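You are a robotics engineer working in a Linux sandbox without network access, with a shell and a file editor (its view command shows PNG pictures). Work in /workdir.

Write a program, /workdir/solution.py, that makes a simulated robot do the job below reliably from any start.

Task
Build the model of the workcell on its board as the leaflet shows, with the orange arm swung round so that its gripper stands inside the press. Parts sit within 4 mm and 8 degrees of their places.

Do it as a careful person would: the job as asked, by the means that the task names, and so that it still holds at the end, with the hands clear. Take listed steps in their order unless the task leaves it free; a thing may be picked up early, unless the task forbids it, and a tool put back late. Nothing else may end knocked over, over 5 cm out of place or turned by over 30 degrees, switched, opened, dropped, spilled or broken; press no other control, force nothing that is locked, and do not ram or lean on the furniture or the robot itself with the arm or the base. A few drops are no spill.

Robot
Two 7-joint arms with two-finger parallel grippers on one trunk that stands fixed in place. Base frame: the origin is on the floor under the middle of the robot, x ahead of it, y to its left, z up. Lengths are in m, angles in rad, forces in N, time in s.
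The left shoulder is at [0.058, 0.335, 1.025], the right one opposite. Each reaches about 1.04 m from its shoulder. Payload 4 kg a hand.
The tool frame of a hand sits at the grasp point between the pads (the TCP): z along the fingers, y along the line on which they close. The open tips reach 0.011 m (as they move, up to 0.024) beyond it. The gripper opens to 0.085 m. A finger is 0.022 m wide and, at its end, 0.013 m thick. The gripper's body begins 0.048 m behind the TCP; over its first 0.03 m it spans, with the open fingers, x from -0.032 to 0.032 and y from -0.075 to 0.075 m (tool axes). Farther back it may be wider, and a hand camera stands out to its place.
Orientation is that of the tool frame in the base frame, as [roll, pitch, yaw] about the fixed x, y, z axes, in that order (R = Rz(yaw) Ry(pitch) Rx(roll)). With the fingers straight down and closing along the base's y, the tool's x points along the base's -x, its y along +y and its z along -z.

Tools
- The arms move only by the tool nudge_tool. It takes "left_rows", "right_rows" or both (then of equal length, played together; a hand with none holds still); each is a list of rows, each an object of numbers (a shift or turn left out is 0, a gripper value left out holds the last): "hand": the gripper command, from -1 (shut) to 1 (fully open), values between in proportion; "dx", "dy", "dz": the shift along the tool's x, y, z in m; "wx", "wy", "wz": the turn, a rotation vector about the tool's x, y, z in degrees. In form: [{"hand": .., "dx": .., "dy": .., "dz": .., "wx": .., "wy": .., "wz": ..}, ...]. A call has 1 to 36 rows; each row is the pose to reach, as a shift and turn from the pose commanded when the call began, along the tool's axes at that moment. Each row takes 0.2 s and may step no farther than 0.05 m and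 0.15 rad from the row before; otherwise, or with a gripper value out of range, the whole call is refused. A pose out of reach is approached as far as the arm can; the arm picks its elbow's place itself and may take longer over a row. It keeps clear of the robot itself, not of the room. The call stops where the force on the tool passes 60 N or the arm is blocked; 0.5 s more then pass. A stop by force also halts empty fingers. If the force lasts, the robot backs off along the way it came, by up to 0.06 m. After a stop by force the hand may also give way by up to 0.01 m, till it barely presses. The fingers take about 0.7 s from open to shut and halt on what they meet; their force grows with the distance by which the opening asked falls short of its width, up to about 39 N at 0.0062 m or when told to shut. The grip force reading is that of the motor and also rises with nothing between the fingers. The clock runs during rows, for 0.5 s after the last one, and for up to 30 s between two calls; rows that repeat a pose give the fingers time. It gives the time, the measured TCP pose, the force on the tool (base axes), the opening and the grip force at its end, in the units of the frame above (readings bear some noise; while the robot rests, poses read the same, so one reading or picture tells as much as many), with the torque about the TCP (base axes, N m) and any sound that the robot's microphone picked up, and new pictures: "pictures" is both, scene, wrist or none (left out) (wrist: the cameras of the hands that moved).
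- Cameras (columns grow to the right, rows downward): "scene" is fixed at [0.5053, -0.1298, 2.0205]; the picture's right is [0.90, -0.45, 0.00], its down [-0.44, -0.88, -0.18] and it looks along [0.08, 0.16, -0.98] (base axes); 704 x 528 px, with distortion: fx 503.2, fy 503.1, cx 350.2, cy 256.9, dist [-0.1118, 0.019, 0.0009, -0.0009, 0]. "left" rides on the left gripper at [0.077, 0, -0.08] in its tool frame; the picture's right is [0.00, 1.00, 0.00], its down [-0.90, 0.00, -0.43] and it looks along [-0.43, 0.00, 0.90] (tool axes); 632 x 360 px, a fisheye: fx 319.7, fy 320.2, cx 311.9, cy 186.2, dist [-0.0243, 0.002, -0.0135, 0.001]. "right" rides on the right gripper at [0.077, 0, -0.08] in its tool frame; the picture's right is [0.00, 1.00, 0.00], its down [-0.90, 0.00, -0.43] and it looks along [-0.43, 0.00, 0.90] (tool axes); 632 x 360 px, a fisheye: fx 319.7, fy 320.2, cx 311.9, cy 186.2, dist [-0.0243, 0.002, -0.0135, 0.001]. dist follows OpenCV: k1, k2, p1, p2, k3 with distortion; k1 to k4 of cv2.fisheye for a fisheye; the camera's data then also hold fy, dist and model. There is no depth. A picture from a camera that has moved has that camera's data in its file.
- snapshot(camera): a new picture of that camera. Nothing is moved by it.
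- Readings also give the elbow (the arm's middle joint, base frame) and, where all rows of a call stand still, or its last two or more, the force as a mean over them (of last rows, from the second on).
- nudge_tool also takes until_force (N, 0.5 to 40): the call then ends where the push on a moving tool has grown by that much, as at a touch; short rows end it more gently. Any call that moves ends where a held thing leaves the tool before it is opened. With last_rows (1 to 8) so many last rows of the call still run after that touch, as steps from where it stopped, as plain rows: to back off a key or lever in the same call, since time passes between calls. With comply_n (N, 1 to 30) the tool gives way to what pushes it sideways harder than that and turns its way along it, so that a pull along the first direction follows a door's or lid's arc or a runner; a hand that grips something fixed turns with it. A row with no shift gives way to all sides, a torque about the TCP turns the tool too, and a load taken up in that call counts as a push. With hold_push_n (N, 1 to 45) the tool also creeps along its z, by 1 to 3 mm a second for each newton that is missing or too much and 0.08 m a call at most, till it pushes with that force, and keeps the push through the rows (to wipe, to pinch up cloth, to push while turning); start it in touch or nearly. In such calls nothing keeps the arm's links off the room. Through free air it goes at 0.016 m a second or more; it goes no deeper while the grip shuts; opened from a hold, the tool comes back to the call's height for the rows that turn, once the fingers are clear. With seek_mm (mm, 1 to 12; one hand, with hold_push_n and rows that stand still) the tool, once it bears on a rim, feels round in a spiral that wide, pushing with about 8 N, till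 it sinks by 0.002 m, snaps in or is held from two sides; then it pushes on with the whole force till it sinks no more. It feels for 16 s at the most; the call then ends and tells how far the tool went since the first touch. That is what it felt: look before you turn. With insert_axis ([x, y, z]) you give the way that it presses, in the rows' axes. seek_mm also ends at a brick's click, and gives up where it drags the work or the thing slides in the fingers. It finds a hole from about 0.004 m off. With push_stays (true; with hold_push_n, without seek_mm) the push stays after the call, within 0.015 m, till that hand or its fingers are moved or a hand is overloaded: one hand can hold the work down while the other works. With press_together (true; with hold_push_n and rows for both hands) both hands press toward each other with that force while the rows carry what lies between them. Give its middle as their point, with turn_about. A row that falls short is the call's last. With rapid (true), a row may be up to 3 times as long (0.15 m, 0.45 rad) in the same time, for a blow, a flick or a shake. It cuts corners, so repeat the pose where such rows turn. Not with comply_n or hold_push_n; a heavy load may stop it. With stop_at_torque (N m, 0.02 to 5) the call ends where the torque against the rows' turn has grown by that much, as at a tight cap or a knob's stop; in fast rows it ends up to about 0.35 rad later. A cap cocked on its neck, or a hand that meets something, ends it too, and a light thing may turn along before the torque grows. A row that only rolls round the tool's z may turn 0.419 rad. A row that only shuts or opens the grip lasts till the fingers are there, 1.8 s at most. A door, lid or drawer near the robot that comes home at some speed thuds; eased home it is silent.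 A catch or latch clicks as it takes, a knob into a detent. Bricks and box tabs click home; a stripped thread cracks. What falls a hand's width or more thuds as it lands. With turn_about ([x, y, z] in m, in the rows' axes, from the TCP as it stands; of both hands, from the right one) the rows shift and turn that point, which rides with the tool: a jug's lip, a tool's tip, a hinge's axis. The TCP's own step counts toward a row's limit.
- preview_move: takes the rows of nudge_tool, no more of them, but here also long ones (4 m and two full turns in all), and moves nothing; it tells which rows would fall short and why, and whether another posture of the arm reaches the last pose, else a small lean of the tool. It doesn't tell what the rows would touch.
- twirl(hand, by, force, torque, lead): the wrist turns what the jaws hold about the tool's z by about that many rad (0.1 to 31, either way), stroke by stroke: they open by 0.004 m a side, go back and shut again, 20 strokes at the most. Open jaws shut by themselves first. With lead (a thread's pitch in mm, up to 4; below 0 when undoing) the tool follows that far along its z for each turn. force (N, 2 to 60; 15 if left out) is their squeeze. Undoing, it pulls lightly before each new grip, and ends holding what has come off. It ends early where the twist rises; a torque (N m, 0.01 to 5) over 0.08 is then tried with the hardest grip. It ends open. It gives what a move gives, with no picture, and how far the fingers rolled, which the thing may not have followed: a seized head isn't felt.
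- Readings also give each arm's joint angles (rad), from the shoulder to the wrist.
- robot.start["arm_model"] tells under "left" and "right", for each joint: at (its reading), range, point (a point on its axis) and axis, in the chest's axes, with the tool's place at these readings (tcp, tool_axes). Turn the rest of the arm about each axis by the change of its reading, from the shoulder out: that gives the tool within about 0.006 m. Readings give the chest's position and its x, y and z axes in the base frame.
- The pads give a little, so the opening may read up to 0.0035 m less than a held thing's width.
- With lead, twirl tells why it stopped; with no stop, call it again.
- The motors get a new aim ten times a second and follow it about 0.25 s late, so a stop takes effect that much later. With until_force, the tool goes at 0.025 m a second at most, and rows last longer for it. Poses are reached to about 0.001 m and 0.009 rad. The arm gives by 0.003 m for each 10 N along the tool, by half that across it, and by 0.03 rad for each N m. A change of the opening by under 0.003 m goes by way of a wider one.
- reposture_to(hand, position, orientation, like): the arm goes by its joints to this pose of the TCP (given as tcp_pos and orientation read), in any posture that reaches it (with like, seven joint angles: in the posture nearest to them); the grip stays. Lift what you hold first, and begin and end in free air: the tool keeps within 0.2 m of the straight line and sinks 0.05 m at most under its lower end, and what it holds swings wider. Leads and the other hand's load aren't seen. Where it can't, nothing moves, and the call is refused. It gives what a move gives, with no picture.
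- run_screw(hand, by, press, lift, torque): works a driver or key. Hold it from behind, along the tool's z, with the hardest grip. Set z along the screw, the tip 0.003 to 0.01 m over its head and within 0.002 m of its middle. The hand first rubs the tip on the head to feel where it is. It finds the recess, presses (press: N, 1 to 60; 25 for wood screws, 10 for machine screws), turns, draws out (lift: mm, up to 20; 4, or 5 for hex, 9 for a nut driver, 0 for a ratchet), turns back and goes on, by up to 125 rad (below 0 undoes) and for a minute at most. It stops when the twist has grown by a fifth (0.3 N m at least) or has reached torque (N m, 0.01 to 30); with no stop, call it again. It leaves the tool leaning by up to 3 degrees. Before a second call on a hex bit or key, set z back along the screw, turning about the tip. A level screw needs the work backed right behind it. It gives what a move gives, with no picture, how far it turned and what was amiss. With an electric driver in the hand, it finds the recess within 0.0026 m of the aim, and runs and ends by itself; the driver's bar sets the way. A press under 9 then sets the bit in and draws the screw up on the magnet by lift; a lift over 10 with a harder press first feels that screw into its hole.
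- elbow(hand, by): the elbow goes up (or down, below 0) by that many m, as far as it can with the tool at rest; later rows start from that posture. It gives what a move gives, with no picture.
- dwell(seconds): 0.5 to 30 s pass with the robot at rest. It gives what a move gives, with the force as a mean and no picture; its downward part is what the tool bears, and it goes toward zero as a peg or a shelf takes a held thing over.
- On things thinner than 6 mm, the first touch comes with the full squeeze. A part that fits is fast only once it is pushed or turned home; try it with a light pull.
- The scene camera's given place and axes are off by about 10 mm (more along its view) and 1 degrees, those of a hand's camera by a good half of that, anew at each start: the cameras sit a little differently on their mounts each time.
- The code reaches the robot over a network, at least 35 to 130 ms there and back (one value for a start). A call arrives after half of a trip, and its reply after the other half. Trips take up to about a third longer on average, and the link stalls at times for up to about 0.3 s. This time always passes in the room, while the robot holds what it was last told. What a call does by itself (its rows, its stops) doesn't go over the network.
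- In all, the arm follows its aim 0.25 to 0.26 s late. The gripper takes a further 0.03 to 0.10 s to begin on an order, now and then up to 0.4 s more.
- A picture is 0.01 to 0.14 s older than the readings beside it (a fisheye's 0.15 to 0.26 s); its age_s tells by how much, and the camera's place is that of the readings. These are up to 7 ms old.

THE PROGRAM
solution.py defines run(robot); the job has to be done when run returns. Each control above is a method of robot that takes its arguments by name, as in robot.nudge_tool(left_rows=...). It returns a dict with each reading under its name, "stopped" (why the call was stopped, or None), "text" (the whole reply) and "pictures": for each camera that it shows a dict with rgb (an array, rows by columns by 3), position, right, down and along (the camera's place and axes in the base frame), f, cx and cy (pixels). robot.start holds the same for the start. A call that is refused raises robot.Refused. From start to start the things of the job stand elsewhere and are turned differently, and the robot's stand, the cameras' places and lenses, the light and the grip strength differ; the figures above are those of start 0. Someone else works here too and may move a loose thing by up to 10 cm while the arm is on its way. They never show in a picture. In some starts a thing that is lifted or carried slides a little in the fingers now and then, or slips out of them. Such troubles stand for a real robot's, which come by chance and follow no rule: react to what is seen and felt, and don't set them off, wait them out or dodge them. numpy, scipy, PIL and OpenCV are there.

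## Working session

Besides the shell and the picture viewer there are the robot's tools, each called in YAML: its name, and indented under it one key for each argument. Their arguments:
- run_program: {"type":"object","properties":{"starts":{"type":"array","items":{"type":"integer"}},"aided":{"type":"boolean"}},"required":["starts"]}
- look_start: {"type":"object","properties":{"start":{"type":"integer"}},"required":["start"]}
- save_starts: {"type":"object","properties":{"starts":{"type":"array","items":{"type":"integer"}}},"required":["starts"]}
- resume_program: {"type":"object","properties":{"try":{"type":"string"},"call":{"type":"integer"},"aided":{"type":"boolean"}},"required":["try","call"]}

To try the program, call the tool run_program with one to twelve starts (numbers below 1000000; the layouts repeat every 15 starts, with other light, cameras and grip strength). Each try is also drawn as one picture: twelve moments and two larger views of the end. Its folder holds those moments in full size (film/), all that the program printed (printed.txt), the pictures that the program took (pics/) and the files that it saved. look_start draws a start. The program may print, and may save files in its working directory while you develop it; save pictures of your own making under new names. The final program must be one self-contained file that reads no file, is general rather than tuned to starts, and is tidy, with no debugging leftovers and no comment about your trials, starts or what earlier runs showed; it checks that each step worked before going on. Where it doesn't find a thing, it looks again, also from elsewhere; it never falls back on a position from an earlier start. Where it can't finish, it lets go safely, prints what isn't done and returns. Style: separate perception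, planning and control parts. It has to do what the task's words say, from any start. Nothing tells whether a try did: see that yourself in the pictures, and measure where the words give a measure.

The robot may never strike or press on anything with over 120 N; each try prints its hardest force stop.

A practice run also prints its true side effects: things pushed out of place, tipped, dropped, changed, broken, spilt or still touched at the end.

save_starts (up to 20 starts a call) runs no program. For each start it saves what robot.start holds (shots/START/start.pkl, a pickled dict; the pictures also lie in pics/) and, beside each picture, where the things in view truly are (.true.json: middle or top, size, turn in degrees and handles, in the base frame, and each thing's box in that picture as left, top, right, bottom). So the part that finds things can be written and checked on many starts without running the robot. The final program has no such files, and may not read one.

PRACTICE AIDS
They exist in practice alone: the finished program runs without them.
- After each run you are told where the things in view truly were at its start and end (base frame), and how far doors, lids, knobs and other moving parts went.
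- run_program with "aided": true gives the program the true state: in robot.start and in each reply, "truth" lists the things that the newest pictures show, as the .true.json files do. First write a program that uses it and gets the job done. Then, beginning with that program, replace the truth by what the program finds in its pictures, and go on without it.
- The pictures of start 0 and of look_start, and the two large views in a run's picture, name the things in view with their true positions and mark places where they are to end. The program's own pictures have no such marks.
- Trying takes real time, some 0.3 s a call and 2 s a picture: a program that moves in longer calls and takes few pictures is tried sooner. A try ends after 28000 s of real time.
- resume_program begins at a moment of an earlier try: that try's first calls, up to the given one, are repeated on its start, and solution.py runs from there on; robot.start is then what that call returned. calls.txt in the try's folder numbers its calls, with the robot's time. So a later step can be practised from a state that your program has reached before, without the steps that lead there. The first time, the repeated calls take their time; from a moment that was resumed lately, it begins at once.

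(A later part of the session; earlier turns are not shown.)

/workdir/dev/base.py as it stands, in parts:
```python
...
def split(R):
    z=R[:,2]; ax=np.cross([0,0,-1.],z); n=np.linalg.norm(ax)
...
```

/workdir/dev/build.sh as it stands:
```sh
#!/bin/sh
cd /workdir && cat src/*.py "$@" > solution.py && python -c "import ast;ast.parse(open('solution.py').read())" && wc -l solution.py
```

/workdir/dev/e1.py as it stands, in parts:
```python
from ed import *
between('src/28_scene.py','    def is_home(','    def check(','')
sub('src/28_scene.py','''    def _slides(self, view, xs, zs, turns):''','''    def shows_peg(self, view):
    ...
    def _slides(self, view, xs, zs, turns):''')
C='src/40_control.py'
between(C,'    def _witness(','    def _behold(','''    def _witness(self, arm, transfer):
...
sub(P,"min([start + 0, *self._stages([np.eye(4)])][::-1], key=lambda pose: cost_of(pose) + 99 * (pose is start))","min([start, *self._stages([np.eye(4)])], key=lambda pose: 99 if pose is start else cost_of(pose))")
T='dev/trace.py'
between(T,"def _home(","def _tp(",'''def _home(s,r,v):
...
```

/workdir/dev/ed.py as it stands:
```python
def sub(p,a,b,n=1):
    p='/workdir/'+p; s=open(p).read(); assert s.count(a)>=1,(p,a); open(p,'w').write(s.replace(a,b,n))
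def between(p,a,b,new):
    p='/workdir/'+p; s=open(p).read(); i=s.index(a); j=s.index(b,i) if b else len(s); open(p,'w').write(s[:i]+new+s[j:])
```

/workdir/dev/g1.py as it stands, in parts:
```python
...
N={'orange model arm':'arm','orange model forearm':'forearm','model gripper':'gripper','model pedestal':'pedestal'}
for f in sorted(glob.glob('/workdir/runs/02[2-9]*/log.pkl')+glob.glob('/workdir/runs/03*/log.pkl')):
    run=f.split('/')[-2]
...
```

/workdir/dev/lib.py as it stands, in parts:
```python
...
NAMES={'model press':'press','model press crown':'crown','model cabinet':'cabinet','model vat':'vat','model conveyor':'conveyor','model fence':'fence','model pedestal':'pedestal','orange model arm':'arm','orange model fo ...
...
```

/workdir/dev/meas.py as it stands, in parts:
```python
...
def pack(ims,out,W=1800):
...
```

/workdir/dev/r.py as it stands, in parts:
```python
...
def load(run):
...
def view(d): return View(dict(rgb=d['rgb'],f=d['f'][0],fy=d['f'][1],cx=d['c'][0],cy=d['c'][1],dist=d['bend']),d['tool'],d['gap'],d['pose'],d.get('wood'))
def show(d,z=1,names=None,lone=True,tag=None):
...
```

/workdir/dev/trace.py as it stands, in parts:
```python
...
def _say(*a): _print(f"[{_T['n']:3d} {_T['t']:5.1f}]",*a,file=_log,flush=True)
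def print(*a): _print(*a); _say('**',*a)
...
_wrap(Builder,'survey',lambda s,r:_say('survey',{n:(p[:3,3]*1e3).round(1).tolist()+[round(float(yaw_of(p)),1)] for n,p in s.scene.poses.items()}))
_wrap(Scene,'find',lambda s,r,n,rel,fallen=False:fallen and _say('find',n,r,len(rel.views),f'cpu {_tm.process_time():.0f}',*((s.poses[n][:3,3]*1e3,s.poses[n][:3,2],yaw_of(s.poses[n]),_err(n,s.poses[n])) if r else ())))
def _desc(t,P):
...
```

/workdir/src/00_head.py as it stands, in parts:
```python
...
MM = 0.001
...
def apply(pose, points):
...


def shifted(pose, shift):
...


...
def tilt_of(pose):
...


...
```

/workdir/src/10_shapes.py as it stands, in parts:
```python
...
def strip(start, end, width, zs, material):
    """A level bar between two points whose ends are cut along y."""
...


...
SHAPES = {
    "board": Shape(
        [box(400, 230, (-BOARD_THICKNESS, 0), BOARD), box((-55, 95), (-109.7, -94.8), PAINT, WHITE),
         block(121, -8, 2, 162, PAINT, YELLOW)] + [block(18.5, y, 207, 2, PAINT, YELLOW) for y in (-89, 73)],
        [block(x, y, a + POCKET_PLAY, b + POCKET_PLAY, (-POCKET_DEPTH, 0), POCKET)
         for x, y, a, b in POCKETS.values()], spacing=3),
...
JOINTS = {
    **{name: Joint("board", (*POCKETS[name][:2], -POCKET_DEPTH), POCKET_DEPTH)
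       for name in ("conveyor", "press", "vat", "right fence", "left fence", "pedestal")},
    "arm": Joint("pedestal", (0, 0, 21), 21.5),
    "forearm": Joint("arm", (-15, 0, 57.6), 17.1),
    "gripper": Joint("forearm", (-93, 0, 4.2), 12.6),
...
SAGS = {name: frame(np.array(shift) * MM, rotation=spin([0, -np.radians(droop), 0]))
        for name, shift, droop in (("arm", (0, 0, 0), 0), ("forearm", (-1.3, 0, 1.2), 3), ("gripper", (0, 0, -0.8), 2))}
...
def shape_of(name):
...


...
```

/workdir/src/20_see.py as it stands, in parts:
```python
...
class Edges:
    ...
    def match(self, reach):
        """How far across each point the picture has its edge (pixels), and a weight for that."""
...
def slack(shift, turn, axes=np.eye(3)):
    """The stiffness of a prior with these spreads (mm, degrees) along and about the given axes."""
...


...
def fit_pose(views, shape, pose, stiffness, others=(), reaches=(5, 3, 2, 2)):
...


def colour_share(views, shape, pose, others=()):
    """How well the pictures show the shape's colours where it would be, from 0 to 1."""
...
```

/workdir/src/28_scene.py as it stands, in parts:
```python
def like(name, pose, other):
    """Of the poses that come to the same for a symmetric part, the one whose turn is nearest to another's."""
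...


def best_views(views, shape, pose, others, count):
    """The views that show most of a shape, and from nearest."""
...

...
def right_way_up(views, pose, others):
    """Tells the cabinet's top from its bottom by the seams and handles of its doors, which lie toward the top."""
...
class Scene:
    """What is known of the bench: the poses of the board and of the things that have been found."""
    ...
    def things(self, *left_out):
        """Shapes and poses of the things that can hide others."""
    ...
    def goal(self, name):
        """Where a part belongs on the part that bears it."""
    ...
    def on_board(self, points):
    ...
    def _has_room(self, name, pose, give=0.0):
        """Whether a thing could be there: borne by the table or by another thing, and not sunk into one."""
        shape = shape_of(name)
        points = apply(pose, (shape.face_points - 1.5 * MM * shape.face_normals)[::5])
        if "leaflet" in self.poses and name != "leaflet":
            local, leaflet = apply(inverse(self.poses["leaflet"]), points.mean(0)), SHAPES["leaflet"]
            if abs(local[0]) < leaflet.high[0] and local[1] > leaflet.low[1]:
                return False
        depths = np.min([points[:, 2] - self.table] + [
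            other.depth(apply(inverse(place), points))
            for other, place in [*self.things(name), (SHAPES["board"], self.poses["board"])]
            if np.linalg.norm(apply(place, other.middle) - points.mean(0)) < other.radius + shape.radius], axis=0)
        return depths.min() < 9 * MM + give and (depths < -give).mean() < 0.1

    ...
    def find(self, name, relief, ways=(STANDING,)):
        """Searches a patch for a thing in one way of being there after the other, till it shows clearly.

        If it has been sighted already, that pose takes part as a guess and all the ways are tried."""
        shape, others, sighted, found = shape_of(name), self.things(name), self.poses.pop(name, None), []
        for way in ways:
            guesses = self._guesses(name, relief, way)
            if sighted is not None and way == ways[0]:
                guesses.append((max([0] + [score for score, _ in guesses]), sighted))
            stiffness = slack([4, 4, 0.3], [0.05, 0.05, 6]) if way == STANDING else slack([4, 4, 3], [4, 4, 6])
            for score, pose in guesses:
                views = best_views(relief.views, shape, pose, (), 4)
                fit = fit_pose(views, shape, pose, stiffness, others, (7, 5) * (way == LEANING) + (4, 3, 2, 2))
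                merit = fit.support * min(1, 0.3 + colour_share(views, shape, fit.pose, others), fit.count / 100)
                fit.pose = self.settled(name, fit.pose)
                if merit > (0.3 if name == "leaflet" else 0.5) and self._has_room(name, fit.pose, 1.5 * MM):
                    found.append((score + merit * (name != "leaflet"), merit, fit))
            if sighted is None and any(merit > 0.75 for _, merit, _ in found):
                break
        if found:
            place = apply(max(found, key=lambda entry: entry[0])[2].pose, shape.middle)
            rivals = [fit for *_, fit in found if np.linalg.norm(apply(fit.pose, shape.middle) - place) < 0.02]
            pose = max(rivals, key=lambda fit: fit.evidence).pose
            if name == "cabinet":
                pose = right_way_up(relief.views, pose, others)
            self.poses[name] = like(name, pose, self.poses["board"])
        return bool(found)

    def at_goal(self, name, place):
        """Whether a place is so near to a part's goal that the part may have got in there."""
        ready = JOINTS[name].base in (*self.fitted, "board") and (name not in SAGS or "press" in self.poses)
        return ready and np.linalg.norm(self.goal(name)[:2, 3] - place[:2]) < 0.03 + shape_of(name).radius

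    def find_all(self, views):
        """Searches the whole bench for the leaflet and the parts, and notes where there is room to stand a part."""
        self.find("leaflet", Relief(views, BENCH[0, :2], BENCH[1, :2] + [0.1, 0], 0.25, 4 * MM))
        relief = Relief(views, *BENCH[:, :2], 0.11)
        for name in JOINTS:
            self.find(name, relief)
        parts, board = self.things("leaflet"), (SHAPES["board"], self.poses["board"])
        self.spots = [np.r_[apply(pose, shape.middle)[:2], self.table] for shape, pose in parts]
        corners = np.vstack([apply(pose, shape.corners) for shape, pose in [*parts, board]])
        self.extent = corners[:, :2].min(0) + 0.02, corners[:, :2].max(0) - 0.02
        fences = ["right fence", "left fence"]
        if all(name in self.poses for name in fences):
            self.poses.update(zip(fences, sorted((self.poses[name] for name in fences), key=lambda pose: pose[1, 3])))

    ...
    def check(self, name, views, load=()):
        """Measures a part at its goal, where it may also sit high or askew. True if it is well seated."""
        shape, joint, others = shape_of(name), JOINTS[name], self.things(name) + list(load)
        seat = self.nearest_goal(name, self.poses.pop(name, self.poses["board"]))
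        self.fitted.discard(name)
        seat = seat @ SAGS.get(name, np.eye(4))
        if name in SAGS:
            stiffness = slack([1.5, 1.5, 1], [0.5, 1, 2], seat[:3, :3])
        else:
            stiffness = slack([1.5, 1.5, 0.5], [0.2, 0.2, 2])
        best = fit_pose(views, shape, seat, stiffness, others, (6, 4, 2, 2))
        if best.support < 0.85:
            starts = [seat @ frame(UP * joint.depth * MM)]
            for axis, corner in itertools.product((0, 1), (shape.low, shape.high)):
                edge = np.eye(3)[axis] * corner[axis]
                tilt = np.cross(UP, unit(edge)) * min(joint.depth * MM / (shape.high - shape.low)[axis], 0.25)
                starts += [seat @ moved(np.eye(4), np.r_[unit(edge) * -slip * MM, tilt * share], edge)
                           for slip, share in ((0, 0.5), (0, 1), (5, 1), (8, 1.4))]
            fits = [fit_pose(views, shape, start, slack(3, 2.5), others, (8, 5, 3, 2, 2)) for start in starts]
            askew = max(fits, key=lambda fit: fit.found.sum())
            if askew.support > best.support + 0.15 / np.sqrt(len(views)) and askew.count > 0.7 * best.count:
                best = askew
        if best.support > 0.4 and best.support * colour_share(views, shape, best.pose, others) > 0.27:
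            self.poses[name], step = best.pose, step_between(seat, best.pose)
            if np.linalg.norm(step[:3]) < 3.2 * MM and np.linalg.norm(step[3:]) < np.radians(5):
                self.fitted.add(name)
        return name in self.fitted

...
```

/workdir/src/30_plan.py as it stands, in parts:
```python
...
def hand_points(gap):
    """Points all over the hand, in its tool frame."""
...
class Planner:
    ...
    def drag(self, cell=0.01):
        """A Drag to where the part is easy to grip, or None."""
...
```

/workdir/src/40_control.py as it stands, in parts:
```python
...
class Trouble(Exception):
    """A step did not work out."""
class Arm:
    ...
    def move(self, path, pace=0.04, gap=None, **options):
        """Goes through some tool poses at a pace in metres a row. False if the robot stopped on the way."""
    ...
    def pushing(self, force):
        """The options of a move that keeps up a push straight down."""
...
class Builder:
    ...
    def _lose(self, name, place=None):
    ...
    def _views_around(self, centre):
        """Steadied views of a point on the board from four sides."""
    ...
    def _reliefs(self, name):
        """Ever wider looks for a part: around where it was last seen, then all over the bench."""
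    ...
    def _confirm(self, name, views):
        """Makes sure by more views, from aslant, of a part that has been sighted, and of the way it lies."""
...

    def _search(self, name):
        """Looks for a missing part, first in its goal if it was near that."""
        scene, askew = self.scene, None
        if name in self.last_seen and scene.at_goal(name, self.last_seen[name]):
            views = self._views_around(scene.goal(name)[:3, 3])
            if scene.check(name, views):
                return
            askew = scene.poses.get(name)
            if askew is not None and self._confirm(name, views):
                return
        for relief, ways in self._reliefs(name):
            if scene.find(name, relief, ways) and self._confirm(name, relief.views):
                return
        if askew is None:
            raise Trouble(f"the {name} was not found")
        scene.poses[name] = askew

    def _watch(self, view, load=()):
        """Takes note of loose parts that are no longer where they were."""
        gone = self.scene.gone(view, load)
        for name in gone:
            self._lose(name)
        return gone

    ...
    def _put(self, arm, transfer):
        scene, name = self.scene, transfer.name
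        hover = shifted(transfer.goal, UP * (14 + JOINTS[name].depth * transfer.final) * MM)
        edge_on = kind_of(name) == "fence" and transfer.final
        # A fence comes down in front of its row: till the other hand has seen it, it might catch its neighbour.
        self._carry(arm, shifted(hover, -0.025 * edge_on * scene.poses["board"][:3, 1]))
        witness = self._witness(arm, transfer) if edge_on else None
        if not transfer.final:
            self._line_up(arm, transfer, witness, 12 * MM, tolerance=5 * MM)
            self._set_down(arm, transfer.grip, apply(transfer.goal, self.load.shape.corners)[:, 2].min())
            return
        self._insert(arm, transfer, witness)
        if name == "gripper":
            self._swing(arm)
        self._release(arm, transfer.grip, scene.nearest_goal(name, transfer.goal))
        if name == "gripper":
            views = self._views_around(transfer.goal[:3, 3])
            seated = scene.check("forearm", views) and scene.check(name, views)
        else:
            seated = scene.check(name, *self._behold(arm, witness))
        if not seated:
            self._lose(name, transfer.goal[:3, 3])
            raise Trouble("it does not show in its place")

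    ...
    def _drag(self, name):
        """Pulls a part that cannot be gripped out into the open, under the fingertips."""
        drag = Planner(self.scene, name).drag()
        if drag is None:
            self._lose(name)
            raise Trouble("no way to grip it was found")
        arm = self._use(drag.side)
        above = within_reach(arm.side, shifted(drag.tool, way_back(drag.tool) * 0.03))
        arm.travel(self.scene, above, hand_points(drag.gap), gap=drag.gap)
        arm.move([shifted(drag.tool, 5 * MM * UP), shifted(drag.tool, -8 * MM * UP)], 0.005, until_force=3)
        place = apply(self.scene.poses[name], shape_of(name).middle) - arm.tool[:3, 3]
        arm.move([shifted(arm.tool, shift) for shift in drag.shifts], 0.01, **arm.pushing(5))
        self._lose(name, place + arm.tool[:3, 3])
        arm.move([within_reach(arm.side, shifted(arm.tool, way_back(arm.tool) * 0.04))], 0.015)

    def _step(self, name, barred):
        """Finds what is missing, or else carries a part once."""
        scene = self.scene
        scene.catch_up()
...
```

```bash
cd /workdir/dev && cat > g2.py <<'EOF'
from r import *
D=load('029_start75')
for d in D['views']:
    if 195<d['n']<330 and d['truth']:
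        T={NAMES.get(t['name']):t for t in d['truth']}
        s=' '.join(f"{n[:4]} {np.round(np.array(T[n]['centre'])*1e3).astype(int).tolist()}/{T[n]['tilt']}" for n in ('pedestal','arm','forearm','gripper') if n in T)
        e=' '.join(f"{n[:4]} {(apply(d['poses'][n],SHAPES[n].middle)*1e3).round(1)}" for n in ('pedestal','arm') if n in d['poses'])
        if d['n']<245 or d['n']>305: print(d['n'],s,'| est',e)
pack([show(D['by'][n],z=1.0) for n in (240,307,396,413,588,749) if n in D['by']],W=1910)
print([d['n'] for d in D['views'] if 225<d['n']<310])
EOF
python g2.py; grep "check \(arm\|forearm\|pedestal\)" ../runs/029_start75/trace.txt
```

```text
201 pede [640, 75, 767]/0 arm [640, 79, 806]/2 fore [640, 131, 833]/3 grip [587, -148, 746]/0 | est pede [641.2  76.9 764.8] arm [640.8  79.8 803.1]
205 pede [640, 75, 767]/0 arm [640, 79, 806]/2 fore [640, 131, 833]/3 grip [587, -148, 747]/0 | est pede [641.2  76.9 764.8] arm [640.8  79.8 803.1]
211 pede [640, 75, 767]/0 arm [640, 79, 806]/2 fore [640, 131, 833]/3 grip [640, 222, 857]/3 | est pede [641.2  76.9 764.8] arm [640.8  79.8 803.1]
214 pede [640, 75, 767]/0 arm [640, 79, 806]/2 fore [640, 131, 833]/3 grip [640, 217, 847]/3 | est pede [641.2  76.9 764.8] arm [640.8  79.8 803.1]
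217 pede [640, 75, 767]/0 arm [640, 78, 806]/2 fore [640, 131, 833]/3 grip [639, 219, 835]/3 | est pede [641.2  76.9 764.8] arm [640.8  79.8 803.1]
220 pede [640, 75, 767]/0 arm [640, 78, 806]/1 fore [640, 130, 832]/5 grip [639, 218, 828]/3 | est pede [641.2  76.9 764.8] arm [640.8  79.8 803.1]
223 pede [640, 75, 767]/0 arm [640, 78, 806]/1 fore [640, 130, 832]/5 grip [640, 218, 828]/3 | est pede [641.2  76.9 764.8] arm [640.8  79.8 803.1]
230 pede [640, 75, 767]/0 arm [640, 78, 806]/2 fore [640, 131, 832]/4 grip [640, 219, 828]/5 | est pede [641.2  76.9 764.8] arm [640.8  79.8 803.1]
233 pede [640, 75, 767]/0 arm [640, 78, 806]/2 fore [640, 131, 832]/4 grip [640, 219, 828]/5 | est pede [641.2  76.9 764.8] arm [640.8  79.8 803.1]
237 pede [640, 75, 767]/0 arm [640, 78, 806]/2 fore [640, 131, 832]/4 grip [640, 219, 828]/5 | est pede [641.2  76.9 764.8] arm [640.8  79.8 803.1]
240 pede [640, 75, 767]/0 arm [640, 78, 806]/2 fore [640, 131, 832]/4 grip [640, 219, 828]/5 | est pede [641.2  76.9 764.8] arm [640.8  79.8 803.1]
244 pede [640, 75, 767]/0 arm [640, 78, 806]/2 fore [640, 131, 832]/4 grip [640, 219, 828]/5 | est pede [641.2  76.9 764.8] arm [640.8  79.8 803.1]
307 pede [640, 75, 767]/0 arm [640, 78, 806]/2 fore [640, 131, 832]/4 grip [640, 219, 828]/5 | est pede [641.2  76.9 764.8] arm [640.8  79.8 803.1]
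311 pede [640, 75, 767]/0 arm [640, 78, 806]/2 fore [640, 131, 832]/4 grip [640, 219, 828]/5 | est pede [641.2  76.9 764.8] arm [640.8  79.8 803.1]
315 pede [640, 75, 767]/0 arm [640, 78, 806]/2 fore [640, 131, 832]/4 grip [640, 219, 828]/5 | est pede [641.2  76.9 764.8] arm [640.8  79.8 803.1]
320 pede [640, 75, 767]/0 arm [640, 77, 805]/0 fore [639, 132, 862]/1 grip [638, 220, 860]/5 | est pede [641.2  76.9 764.8] arm [640.8  79.8 803.1]
323 pede [640, 75, 767]/0 arm [640, 77, 805]/0 fore [639, 130, 851]/1 grip [638, 218, 849]/5 | est pede [641.2  76.9 764.8] arm [640.8  79.8 803.1]
329 pede [640, 75, 767]/0 arm [640, 78, 806]/2 fore [639, 131, 832]/4 grip [637, 219, 828]/5 | est pede [641.2  76.9 764.8] arm [640.8  78.9 803.1]
[230, 233, 237, 240, 244, 247, 250, 253, 257, 260, 264, 268, 271, 274, 277, 280, 284, 287, 290, 293, 296, 301, 304, 307]
[ 92 180.3]   fit check _check pedestal 0.58/203 [ 0.19  0.7   0.29  0.03 -0.03 -0.18]
[ 92 180.3] check pedestal True 1 [ 1.37  1.4  -2.01 -0.03 -2.11 -0.41] ERR [ 0.97  2.68 -2.08] tilt 2.1/0
[134 241.1]   fit check _check arm 0.47/314 [ 0.53  0.03  1.29 -0.76  0.58 -1.2 ]
[134 241.1] check arm True 1 [ 0.53  0.03  1.29 -0.76  0.58 -1.2 ] ERR [ 0.77  1.81 -1.88] tilt 1.7/0
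[157 282.6]   fit check _check forearm 0.58/316 [ 0.84 -2.45  1.54  0.7   0.1  -0.28]
[157 282.6] check forearm True 1 [ 0.79 -1.14  2.72 -2.29  0.07 -0.36] ERR [ 0.72  0.24 -0.8 ] tilt 3.4/3
[240 457.0]   fit check _check forearm 0.86/912 [ 0.07 -2.51  2.11  0.48  0.03 -0.79]
[240 457.0] check forearm False 4 [ 0.02 -1.19  3.29 -2.52  0.02 -0.87] ERR [0.3  0.21 0.61] tilt 3.6/4
[329 706.2]   fit check _check forearm 0.66/328 [ 0.18 -0.42  1.23  0.07 -0.07  0.34]
[329 706.2] check forearm True 1 [ 0.13  0.9   2.41 -2.92 -0.11  0.25] ERR [ 0.59  1.43 -0.59] tilt 4.0/4
```

View /workdir/v/a.png

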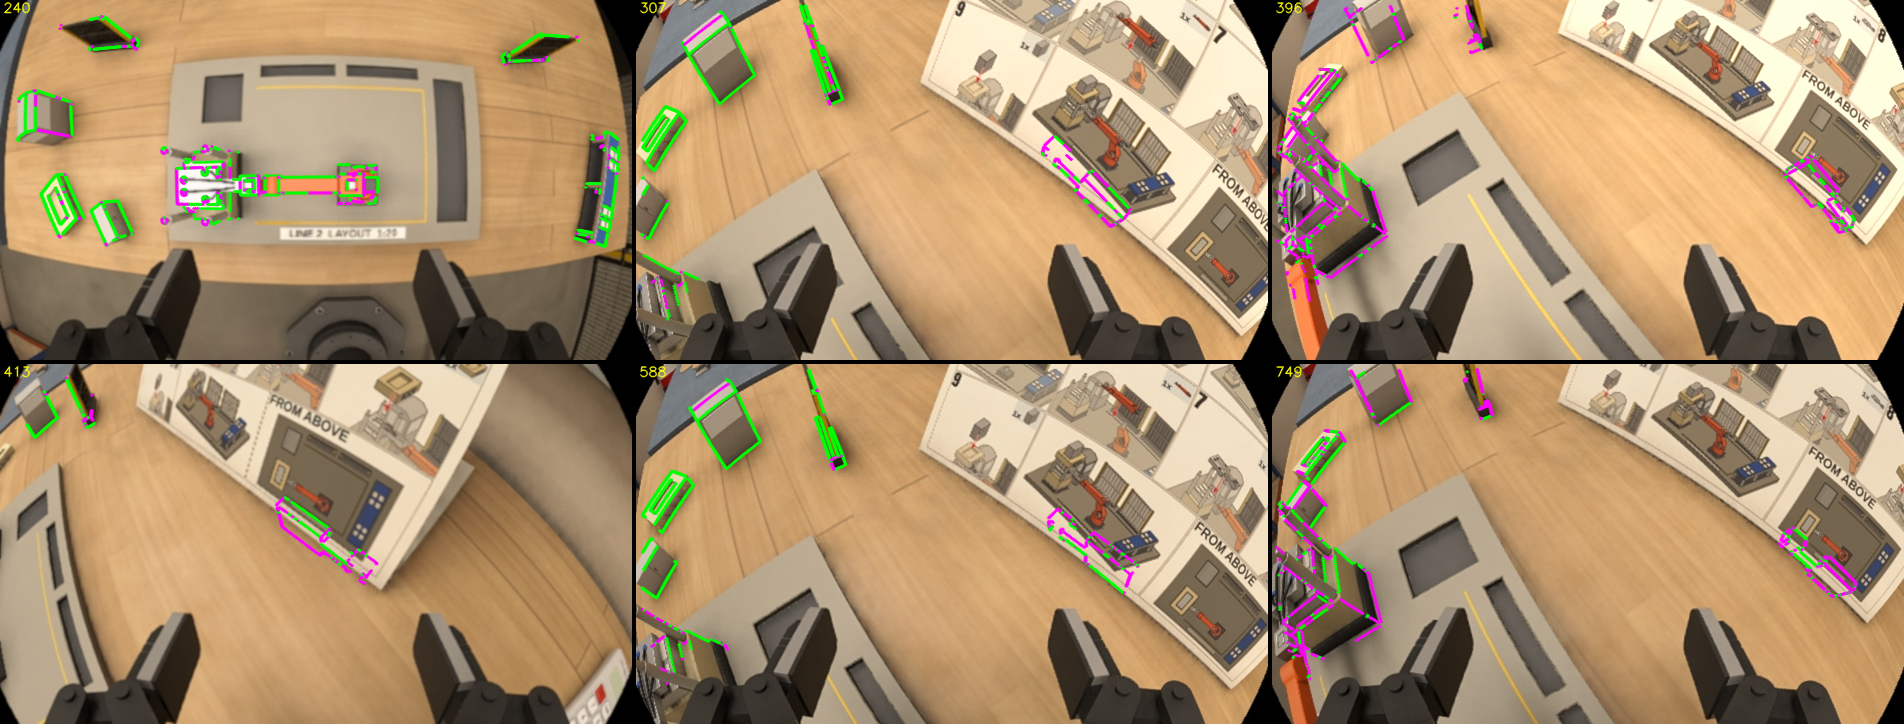

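```bash
cd /workdir/dev && cat > g3.py <<'EOF'
from r import *
import glob,re
rows=[]
for f in sorted(glob.glob('/workdir/runs/02[2-9]*/log.pkl')):
    run=f.split('/')[-2]
    try: L=open(f.replace('log.pkl','trace.txt')).read().split('\n')
    except Exception: continue
    finds=[]
    for l in L:
        m=re.match(r'\[ *(\d+) .*?\] find (.*?) True (\d+) .*ERR \[(.*?)\] tilt (\S+)/(\S+)',l)
        if m and int(m[3]) in (5,6,7) and int(m[1])>45: finds.append((int(m[1]),m[2],int(m[3]),np.linalg.norm(np.array(m[4].split(),float)),float(m[5]),float(m[6])))
    if not finds: continue
    try: D=load(run)
    except Exception: continue
    for n,name,k,err,t1,t2 in finds:
        after=[d for d in D['views'] if d['n']>n]
        if not after: continue
        # pose as confirmed: from the trace line's successor view if still known, else the sighted pose
        d=after[0] if name in after[0]['poses'] else D['by'].get(n)
        if d is None or name not in d['poses']: continue
        pose=d['poses'][name]; s=Scene(d['poses']['board']); s.poses=dict(d['poses']); others=s.things(name); sh=shape_of(name)
        vs=[view(x) for x in [x for x in D['views'] if x['n']<=n][-k:]]
        views=best_views(vs,sh,pose,(),4)
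        fit=fit_pose(views,sh,pose,slack([4,4,3],[4,4,6]),others,(4,3,2,2)); c=colour_share(views,sh,fit.pose,others)
        each=[]
        for v in views:
            g=fit_pose([v],sh,fit.pose,slack(1,0.5),others,(3,2,2)); each.append(round(g.support,2))
        print(run,n,name,'err %.0f tilt %.0f/%.0f'%(err,t1,t2),'support %.2f colour %.2f count %d merit %.2f'%(fit.support,c,fit.count,fit.support*min(1,.3+c,fit.count/100)),each,'PHANTOM'*bool(err>15),flush=True)
EOF
time python g3.py
```

```text
026_start56 89 crown err 1 tilt 0/0 support 0.95 colour 0.80 count 1020 merit 0.95 [np.float64(0.85), np.float64(1.0), np.float64(0.91), np.float64(0.94)] 
026_start56 160 cabinet err 1 tilt 90/90 support 0.95 colour 0.97 count 587 merit 0.95 [np.float64(0.99), np.float64(1.0), np.float64(0.98), np.float64(0.99)] 
026_start57 116 cabinet err 2 tilt 0/0 support 0.99 colour 0.98 count 506 merit 0.99 [np.float64(1.0), np.float64(0.94), np.float64(0.97), np.float64(0.99)] 
026_start60 92 crown err 1 tilt 0/0 support 0.86 colour 0.92 count 1040 merit 0.86 [np.float64(1.0), np.float64(0.81), np.float64(0.88), np.float64(0.98)] 
026_start60 159 cabinet err 1 tilt 0/0 support 0.95 colour 0.99 count 527 merit 0.95 [np.float64(1.0), np.float64(0.89), np.float64(0.96), np.float64(1.0)] 
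026_start61 124 cabinet err 2 tilt 0/0 support 0.94 colour 0.99 count 541 merit 0.94 [np.float64(1.0), np.float64(0.89), np.float64(0.92), np.float64(1.0)] 
026_start62 115 cabinet err 2 tilt 0/0 support 0.96 colour 0.97 count 566 merit 0.96 [np.float64(1.0), np.float64(0.94), np.float64(0.92), np.float64(0.99)] 
026_start63 123 cabinet err 1 tilt 0/0 support 0.95 colour 0.98 count 539 merit 0.95 [np.float64(0.89), np.float64(1.0), np.float64(0.95), np.float64(1.0)] 
027_start65 254 left fence err 12 tilt 18/20 support 0.67 colour 0.70 count 938 merit 0.67 [np.float64(0.71), np.float64(0.5), np.float64(0.61), np.float64(0.72)] 
027_start65 325 left fence err 0 tilt 0/0 support 0.92 colour 0.81 count 999 merit 0.92 [np.float64(0.87), np.float64(0.89), np.float64(0.88), np.float64(0.98)] 
027_start65 415 arm err 1 tilt 94/94 support 0.93 colour 0.88 count 985 merit 0.93 [np.float64(0.89), np.float64(0.8), np.float64(0.75), np.float64(0.91)] 
027_start65 472 right fence err 1 tilt 103/102 support 0.76 colour 0.90 count 2143 merit 0.76 [np.float64(0.67), np.float64(0.73), np.float64(0.75), np.float64(0.72)] 
027_start65 535 right fence err 1 tilt 104/103 support 0.74 colour 0.93 count 1783 merit 0.74 [np.float64(0.68), np.float64(0.64), np.float64(0.7), np.float64(0.74)] 
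027_start65 557 right fence err 2 tilt 99/98 support 0.69 colour 0.88 count 2008 merit 0.69 [np.float64(0.65), np.float64(0.69), np.float64(0.65), np.float64(0.75)] 
027_start65 642 gripper err 1 tilt 0/0 support 0.77 colour 0.79 count 1861 merit 0.77 [np.float64(0.78), np.float64(0.82), np.float64(0.98), np.float64(0.88)] 
027_start66 102 press err 1 tilt 0/0 support 0.81 colour 0.83 count 1280 merit 0.81 [np.float64(0.8), np.float64(0.72), np.float64(0.64), np.float64(0.81)] 
027_start67 180 right fence err 2 tilt 0/0 support 0.96 colour 0.85 count 965 merit 0.96 [np.float64(0.97), np.float64(1.0), np.float64(0.9), np.float64(0.98)] 
027_start67 393 crown err 1 tilt 0/0 support 0.94 colour 0.92 count 1005 merit 0.94 [np.float64(1.0), np.float64(0.88), np.float64(0.78), np.float64(0.94)] 
027_start67 429 crown err 2 tilt 0/0 support 0.95 colour 0.89 count 1002 merit 0.95 [np.float64(1.0), np.float64(0.94), np.float64(0.88), np.float64(1.0)] 
027_start68 217 left fence err 1 tilt 104/103 support 0.64 colour 0.90 count 2231 merit 0.64 [np.float64(0.69), np.float64(0.65), np.float64(0.65), np.float64(0.65)] 
027_start68 256 left fence err 1 tilt 101/101 support 0.75 colour 0.79 count 2127 merit 0.75 [np.float64(0.75), np.float64(0.66), np.float64(0.81), np.float64(0.81)] 
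027_start68 412 forearm err 1 tilt 0/0 support 0.92 colour 0.92 count 1103 merit 0.92 [np.float64(0.88), np.float64(0.7), np.float64(0.88), np.float64(0.65)] 
028_start71 330 crown err 1 tilt 0/0 support 0.90 colour 0.93 count 1084 merit 0.90 [np.float64(1.0), np.float64(0.84), np.float64(0.88), np.float64(0.91)] 
028_start72 201 arm err 1 tilt 0/0 support 0.68 colour 0.88 count 802 merit 0.68 [np.float64(0.81), np.float64(0.79), np.float64(0.83), np.float64(0.84)] 
028_start72 303 gripper err 1 tilt 0/0 support 0.82 colour 0.90 count 1597 merit 0.82 [np.float64(0.8), np.float64(0.87), np.float64(0.97), np.float64(0.98)] 
028_start74 440 cabinet err 2 tilt 0/0 support 0.96 colour 0.96 count 570 merit 0.96 [np.float64(0.96), np.float64(0.89), np.float64(1.0), np.float64(1.0)] 
028_start75 62 arm err 1 tilt 0/0 support 0.87 colour 0.75 count 889 merit 0.87 [np.float64(0.88), np.float64(0.86), np.float64(0.88), np.float64(0.74)] 
028_start76 167 right fence err 2 tilt 93/93 support 0.72 colour 0.87 count 1962 merit 0.72 [np.float64(0.7), np.float64(0.7), np.float64(0.71), np.float64(0.64)] 
028_start76 203 right fence err 1 tilt 93/93 support 0.73 colour 0.90 count 2012 merit 0.73 [np.float64(0.75), np.float64(0.73), np.float64(0.75), np.float64(0.77)] 
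028_start76 349 arm err 1 tilt 0/0 support 0.82 colour 0.81 count 863 merit 0.82 [np.float64(0.81), np.float64(0.85), np.float64(0.89), np.float64(0.86)] 
028_start76 375 arm err 1 tilt 0/0 support 0.73 colour 0.79 count 888 merit 0.73 [np.float64(0.83), np.float64(0.86), np.float64(0.78), np.float64(0.76)] 
028_start76 440 arm err 1 tilt 0/0 support 0.89 colour 0.88 count 901 merit 0.89 [np.float64(0.89), np.float64(0.8), np.float64(0.85), np.float64(0.75)] 
028_start76 488 forearm err 1 tilt 0/0 support 0.94 colour 0.91 count 1155 merit 0.94 [np.float64(0.93), np.float64(0.76), np.float64(0.84), np.float64(0.96)] 
029_start72 161 gripper err 2 tilt 0/0 support 0.84 colour 0.88 count 1620 merit 0.84 [np.float64(0.83), np.float64(0.97), np.float64(0.85), np.float64(0.97)] 
029_start74 114 arm err 0 tilt 0/0 support 0.91 colour 0.81 count 926 merit 0.91 [np.float64(0.86), np.float64(0.85), np.float64(0.81), np.float64(0.77)] 
029_start74 219 forearm err 0 tilt 0/0 support 0.96 colour 0.93 count 1259 merit 0.96 [np.float64(0.87), np.float64(0.83), np.float64(0.9), np.float64(0.96)] 
029_start75 177 gripper err 1 tilt 0/0 support 0.94 colour 0.88 count 1725 merit 0.94 [np.float64(0.9), np.float64(0.87), np.float64(0.98), np.float64(0.86)] 
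029_start75 307 gripper err 342 tilt 91/5 support 0.47 colour 0.96 count 937 merit 0.47 [np.float64(0.38), np.float64(0.54), np.float64(0.37), np.float64(0.44)] PHANTOM
029_start75 396 gripper err 440 tilt 72/5 support 0.48 colour 0.85 count 726 merit 0.48 [np.float64(0.42), np.float64(0.33), np.float64(0.45), np.float64(0.4)] PHANTOM
029_start75 413 gripper err 449 tilt 80/5 support 0.58 colour 0.91 count 790 merit 0.58 [np.float64(0.51), np.float64(0.58), np.float64(0.41), np.float64(0.77)] PHANTOM
029_start75 556 gripper err 429 tilt 82/5 support 0.54 colour 0.74 count 629 merit 0.54 [np.float64(0.42), np.float64(0.3), np.float64(0.35), np.float64(0.72)] PHANTOM
029_start75 588 gripper err 359 tilt 90/5 support 0.45 colour 0.87 count 689 merit 0.45 [np.float64(0.27), np.float64(0.33), np.float64(0.37), np.float64(0.49)] PHANTOM
029_start75 605 gripper err 418 tilt 107/5 support 0.53 colour 0.94 count 645 merit 0.53 [np.float64(0.42), np.float64(0.45), np.float64(0.38), np.float64(0.58)] PHANTOM
real	1m12.907s
user	1m9.187s
sys	0m1.403s
```

```bash
cd /workdir && grep -h "check \(pedestal\|arm\)" runs/028_start76/trace.txt | cut -c1-170; sed -n '/PLAN drag/,+3p' runs/028_start76/trace.txt | cut -c1-170; grep -h -A3 "PLAN drag" runs/027*/trace.txt | grep "hold_push\|PLAN" | cut -c1-150; echo; grep -h "^\[.*\] check" runs/02[789]*/trace.txt | sed 's/^\[[^]]*\] //' | python -c "
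import sys,re,numpy as np,collections
R=collections.defaultdict(list)
for l in sys.stdin:
    m=re.match(r'check (.*?) (True|False) (\d) \[(.*?)\] ERR \[(.*?)\] tilt (\S+)/(\S+)',l)
    if m: R[m[1].split()[-1],m[2],m[3]].append(np.r_[np.array(m[4].split(),float),np.array(m[5].split(),float)])
    else: print(l.strip())
np.set_printoptions(precision=1,suppress=True,linewidth=200)
for k,v in sorted(R.items()): v=np.array(v); print(k,len(v),'mean',v.mean(0),'maxdev',np.abs(v-v.mean(0)).max(0))
"
```

```text
[327 703.0]   fit check _check pedestal 0.63/209 [ 0.61  0.74 -0.05 -0.   -0.02  0.67]
[327 703.0] check pedestal True 1 [ 0.65  1.75 -1.73  1.04  1.93  0.22] ERR [ 2.    2.55 -1.56] tilt 2.2/0
[417 912.3]   fit check _check arm 0.33/195 [ 1.29 -2.32  0.18 -0.03  0.19 -0.41]
[417 912.3] check arm False 1
[430 935.4]   fit check _check arm 0.88/780 [-1.15 -2.09  2.91 -0.43 -1.16  1.58]
[430 935.4] check arm False 4 [-1.15 -2.09  2.91 -0.43 -1.16  1.58] ERR [-0.12  0.24  0.47] tilt 1.0/0
[462 1009.2]   fit check _check arm 0.52/317 [-0.9   0.13  1.38 -1.12 -0.67  0.16]
[462 1009.2] check arm True 1 [-0.9   0.13  1.38 -1.12 -0.67  0.16] ERR [ 0.51  0.87 -1.22] tilt 1.2/0
[181 387.7] PLAN drag right fence ('right', array([863.38,   1.68, 775.45]), 30, array([ -90., -330.,    0.]), 37)
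[184 423.5]   call {'until_force': 3} [862.6  -0.3 776.6] F [0.7, -0.1, 0.8] M [0.0, -0.02, 0.02] gap 0.0195 stopped in row 9 (right hand): touch
[185 428.5]   call {'hold_push_n': 5} [ 863.7 -217.2  774.6] F [0.3, 0.6, 4.1] M [0.06, -0.01, 0.02] gap 0.0201 
[186 432.5]   call {'hold_push_n': 5} [ 773.5 -329.6  775.3] F [1.7, 0.3, 3.6] M [0.09, 0.03, -0.07] gap 0.0195 
[472 984.6] PLAN drag right fence (np.float64(3.9), 'right', array([821.38,  19.44, 783.74]), 22, array([ -60., -360.,    0.]), 37)
[478 1032.9]   call {'hold_push_n': 5} [ 841.5 -187.3  767.5] F [1.1, 2.3, 4.5] M [0.04, 0.01, -0.01] gap 0.0196 
[479 1037.3]   call {'hold_push_n': 5} [ 761.6 -341.7  766.1] F [1.3, 1.8, 4.0] M [0.1, 0.03, -0.04] gap 0.0199 
[535 1178.9] PLAN drag right fence (np.float64(3.1), 'right', array([823.35, -28.94, 781.9 ]), 22, array([ -60., -300.,    0.]), 31)
[539 1219.6]   call {'hold_push_n': 5} [ 805.8 -226.   776.6] F [0.0, 2.0, 5.3] M [-0.04, -0.04, 0.0] gap 0.0204 
[540 1222.6]   call {'hold_push_n': 5} [ 766.  -328.4  776.4] F [0.8, 1.4, 3.8] M [0.0, -0.02, 0.01] gap 0.0204 
[232 477.8] PLAN drag left fence (np.float64(3.6), 'left', array([842.34, 144.48, 777.06]), 22, array([-30., 240.,   0.]), 25)
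[237 512.1]   call {'hold_push_n': 5} [855.7 334.2 772.1] F [4.2, 0.6, 4.4] M [-0.05, -0.08, 0.06] gap 0.0196 
[238 514.1]   call {'hold_push_n': 5} [813.3 384.4 772. ] F [2.4, -0.2, 4.6] M [-0.09, -0.02, 0.03] gap 0.0199 

check left fence False 2
check left fence False 4
check left fence False 4
check right fence False 4
check left fence False 4
check right fence False 4
check arm False 1
check forearm False 4
('arm', 'False', '4') 1 mean [-1.1 -2.1  2.9 -0.4 -1.2  1.6 -0.1  0.2  0.5] maxdev [0. 0. 0. 0. 0. 0. 0. 0. 0.]
('arm', 'True', '1') 21 mean [ 0.1  0.   0.6 -0.1  0.1 -0.3  0.1 -0.2 -0.4] maxdev [1.  0.8 0.8 1.  0.8 2.7 2.9 2.  1.5]
('cabinet', 'True', '1') 14 mean [ 0.1  0.   0.2 -0.   0.   0.1 -0.5 -0.2 -0.6] maxdev [0.5 0.9 0.4 0.  0.  0.8 1.3 1.1 1.1]
('conveyor', 'True', '1') 14 mean [-0.4 -0.3  0.4  0.  -0.2  0.  -0.5 -0.3 -0.6] maxdev [1.1 0.3 2.7 0.2 2.  0.2 1.4 1.  0.9]
('crown', 'True', '1') 14 mean [ 0.2  0.   0.3 -0.   0.  -0.1 -0.6 -0.2 -0.3] maxdev [1.3 0.7 0.4 0.1 0.1 0.3 0.8 0.8 1.2]
('fence', 'True', '2') 29 mean [ 0.5 -0.   0.7  0.  -0.2 -0.1  0.4 -0.   0.1] maxdev [1.2 0.8 0.6 0.1 0.4 0.5 1.5 1.  1.2]
('forearm', 'False', '4') 1 mean [ 0.  -1.2  3.3 -2.5  0.  -0.9  0.3  0.2  0.6] maxdev [0. 0. 0. 0. 0. 0. 0. 0. 0.]
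('forearm', 'True', '1') 22 mean [ 0.   1.   2.1 -2.8 -0.  -0.4  0.4  0.5  0.3] maxdev [1.  2.2 0.8 1.1 0.2 2.1 0.9 1.5 1.8]
('forearm', 'True', '4') 20 mean [-0.6  1.   1.3 -3.1  0.  -0.  -0.2  0.   0.5] maxdev [1.  1.5 1.  0.6 0.1 0.8 0.9 1.2 1.2]
('gripper', 'True', '4') 20 mean [ 0.  -0.5 -0.9 -2.4 -0.   0.1 -0.2 -0.5 -0.5] maxdev [0.6 0.4 1.3 0.9 0.1 0.9 1.  1.  1.8]
('pedestal', 'True', '1') 21 mean [ 0.   0.3  0.   0.   0.   0.  -0.1  0.6 -0.2] maxdev [1.3 1.4 2.  1.  2.1 0.6 3.3 2.1 1.9]
('press', 'True', '1') 20 mean [-0.1 -0.1  0.   0.  -0.  -0.1 -0.2 -0.2  0.1] maxdev [0.7 0.6 0.2 0.1 0.1 0.4 1.3 1.  1.1]
('press', 'True', '4') 1 mean [-0.3  0.   0.4  0.1  0.1  0.1  0.1 -0.1  0.4] maxdev [0. 0. 0. 0. 0. 0. 0. 0. 0.]
('vat', 'True', '1') 14 mean [-0.1 -0.3 -0.1  0.  -0.  -0.1 -0.4 -0.4 -0.5] maxdev [0.5 0.6 0.3 0.  0.1 0.9 0.9 0.7 1. ]
```

```bash
cd /workdir/dev && cat > e3.py <<'EOF'
from ed import *
S='src/28_scene.py'; C='src/40_control.py'
sub(S,'''        best = fit_pose(views, shape, seat, stiffness, others, (6, 4, 2, 2))
        if best.support < 0.85:''','''        best = seated = fit_pose(views, shape, seat, stiffness, others, (6, 4, 2, 2))
        if best.support < 0.85:''')
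sub(S,'''                self.fitted.add(name)
        return name in self.fitted''','''                self.poses[name] = seated.pose
                self.fitted.add(name)
        return name in self.fitted''')
sub(S,'''            if abs(local[0]) < leaflet.high[0] and local[1] > leaflet.low[1]:
''','''            margin = 0.02 * (tilt_of(pose) > 10)  # The leaflet's white margin can pass for a part on its edge.
            if abs(local[0]) < leaflet.high[0] + margin and local[1] > leaflet.low[1] - margin:
''')
sub(S,'''        If it has been sighted already, that pose takes part as a guess and all the ways are tried."""''',
'''        If it has been sighted already, that pose takes part as a guess and all the ways are tried.
        Gives how clearly it shows, from 0 (not found) to 1."""''')
between(S,'        if found:\n','    def at_goal(','''        if not found:
            return 0
        place = apply(max(found, key=lambda entry: entry[0])[2].pose, shape.middle)
        rivals = [entry for entry in found if np.linalg.norm(apply(entry[2].pose, shape.middle) - place) < 0.02]
        _, merit, fit = max(rivals, key=lambda entry: entry[2].evidence)
        pose = right_way_up(relief.views, fit.pose, others) if name == "cabinet" else fit.pose
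        self.poses[name] = like(name, pose, self.poses["board"])
        return merit

    def has_goal(self, name):
        """Whether the parts that bear this one are on the board."""
        needed = [JOINTS[name].base] + ["pedestal", "press"] * (name in SAGS)
        return all(other in self.poses and self.on_board(self.poses[other][:3, 3]) for other in needed)

''')
between(S,'        ready = JOINTS[name].base in','    def find_all(','''        reach = 0.03 + shape_of(name).radius
        return self.has_goal(name) and np.linalg.norm(self.goal(name)[:2, 3] - place[:2]) < reach

''')
between(C,'    def _search(self, name):','    def _watch(','''    def _sightings_in_goal(self, name):
        views = self._views_around(self.scene.goal(name)[:3, 3])
        if self.scene.check(name, views):
            yield 1, self.scene.poses[name]
        elif (askew := self.scene.poses.get(name)) is not None:
            yield self._confirm(name, views), self.scene.poses.get(name, askew)

    def _sightings(self, name):
        """Yields how clearly a part shows, and its pose, from the likeliest place on."""
        scene = self.scene
        near_goal = name in self.last_seen and scene.at_goal(name, self.last_seen[name])
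        if near_goal:
            yield from self._sightings_in_goal(name)
        for relief, ways in self._reliefs(name):
            if scene.find(name, relief, ways) and (merit := self._confirm(name, relief.views)):
                yield merit, scene.poses[name]
        if not near_goal and scene.has_goal(name):
            yield from self._sightings_in_goal(name)

    def _search(self, name):
        """Looks for a missing part. A doubtful sighting counts only if no clear one turns up."""
        doubtful = []
        for merit, pose in self._sightings(name):
            if merit > 0.6:
                return
            self.scene.poses.pop(name, None)
            doubtful.append(pose)
        if not doubtful:
            raise Trouble(f"the {name} was not found")
        self.scene.poses[name] = doubtful[0]

''')
sub(C,'''            seated = scene.check("forearm", views) and scene.check(name, views)
''','''            scene.check("forearm", views)
            seated = scene.has_goal(name) and scene.check(name, views)
''')
between(C,'        place = apply(self.scene.poses[name], shape_of(name).middle) - arm.tool[:3, 3]','        self._lose(name, place + arm.tool','''        place = apply(self.scene.poses[name], shape_of(name).middle) - arm.tool[:3, 3]
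        for first in range(0, len(drag.shifts) - 1, 6):
            shifts = drag.shifts[first + 1:first + 7] - drag.shifts[first]
            arm.move([shifted(arm.tool, shift) for shift in shifts], 0.01, **arm.pushing(5))
            if apply(arm.tool, hand_points(drag.gap))[:, 2].min() < self.scene.table + MM:
                print(f"{name}: it is not under the fingertips")
                break
''')
sub('dev/trace.py',"_say('find',n,r,len(rel.views)","_say('find',n,bool(r),len(rel.views),f'm{r:.2f}'")
EOF
python e3.py && cd .. && dev/build.sh && awk 'length>120 {print FILENAME":"FNR": "length}' src/*.py; grep -n "at_goal\|has_goal" src/*.py; cat dev/drop.py dev/mess.py
```

```text
2226 solution.py
src/28_scene.py:146:    def has_goal(self, name):
src/28_scene.py:151:    def at_goal(self, name, place):
src/28_scene.py:154:        return self.has_goal(name) and np.linalg.norm(self.goal(name)[:2, 3] - place[:2]) < reach
src/30_plan.py:450:        if transfer.start is not None and not self.scene.at_goal(self.name, start[:3, 3]):
src/40_control.py:229:        near_goal = name in self.last_seen and scene.at_goal(name, self.last_seen[name])
src/40_control.py:235:        if not near_goal and scene.has_goal(name):
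src/40_control.py:262:            if not (scene.at_goal(name, scene.poses[name][:3, 3]) and scene.check(name, views)):
src/40_control.py:493:            seated = scene.has_goal(name) and scene.check(name, views)

_messed=set(); _car=Builder._carry
def _carry(s,arm,pose):
    name=s.load.name
    if name in _messed or name not in MESS: return _car(s,arm,pose)
    _messed.add(name); rng=np.random.default_rng(int(arm.tool[0,3]*1e3)+SEED)
    held=s._held(arm); points=np.vstack([hand_points(round(arm.gap,3)),apply(held,s.load.shape.face_points)])
    s._use(arm.side); legs=route(s.scene,arm.side,arm.tool,arm.heading,within_reach(arm.side,pose@inverse(held)),points)
    u=rng.uniform(0.25,0.95); arm.move(legs[0][1:],0.025); arm.move(legs[1][1:max(2,int(u*len(legs[1])))],0.025)
    arm.set_gap(min(arm.gap+0.012,WIDEST)); _say('MESSED',name,round(u,2),arm.tool[:3,3]*1e3)
    arm.move([within_reach(arm.side,shifted(arm.tool,UP*0.05))],0.02); arm.set_gap(0); raise Trouble('dropped')
Builder._carry=_carry
Builder.ATTEMPTS=9
SEED=0
MESS=('conveyor','press','vat','right fence','left fence','pedestal','arm','forearm','gripper','crown','cabinet')

_rng=np.random.default_rng(7); _messed=set(); _stp=Builder._step
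def _step(s,name,barred):
    sc=s.scene
    if name in MESS and name not in _messed and all(n in sc.poses for n in JOINTS):
        _messed.add(name); rng=np.random.default_rng(int(sc.poses[name][0,3]*1e3)+SEED)
        P=Planner(sc,name); start=sc.poses[name]; sh=shape_of(name); best=None
        picks=P._picks(start,60 if 'fence' in name else 20)
        opts=[(a,*o) for a in range(2) for o in P._assorted(picks,a)]; opts.sort(key=lambda o:o[2]); opts=opts[:8]
        for _ in range(3000):
            a,g,c,d=opts[rng.integers(len(opts))]; ax=rng.uniform(0,2*np.pi); ang=np.radians(rng.uniform(*MESS[name]))
            mid=apply(start,sh.middle); G=moved(turned(start,d['twist'],mid),np.r_[-0.04*(mid[0]>0.8),0,0,ang*np.cos(ax),ang*np.sin(ax),0],mid)
            pts=np.vstack([apply(G,sh.points),apply(G@g.pose,hand_points(WIDEST))]); G=shifted(G,UP*max(P.floor.lack(pts,22),P.clutter.lack(pts,22)))
            if apply(G,sh.corners)[:,2].min()<sc.table+0.05 and strain(SIDES[a],G@g.pose)<4: best=Transfer(name,SIDES[a],g,goal=G,**d); break
        if best:
            arm=s._use(best.side); s._take(arm,best); s._carry(arm,best.goal); arm.set_gap(min(best.grip.width+0.04,WIDEST)); _say('MESSED',name,round(np.degrees(ang)))
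            s.load=sc.held=None; s._lose(name,arm.tool[:3,3]); arm.move([within_reach(arm.side,shifted(arm.tool,way_back(arm.tool)*0.06))],0.015); return
    return _stp(s,name,barred)
Builder._step=_step
Builder.ATTEMPTS=9
SEED=0
MESS={n:(55,110) for n in ('conveyor','press','vat','right fence','left fence','pedestal','arm','forearm','gripper','crown','cabinet')}
```

```bash
cd /workdir && dev/build.sh dev/trace.py
```

```text
2322 solution.py
```

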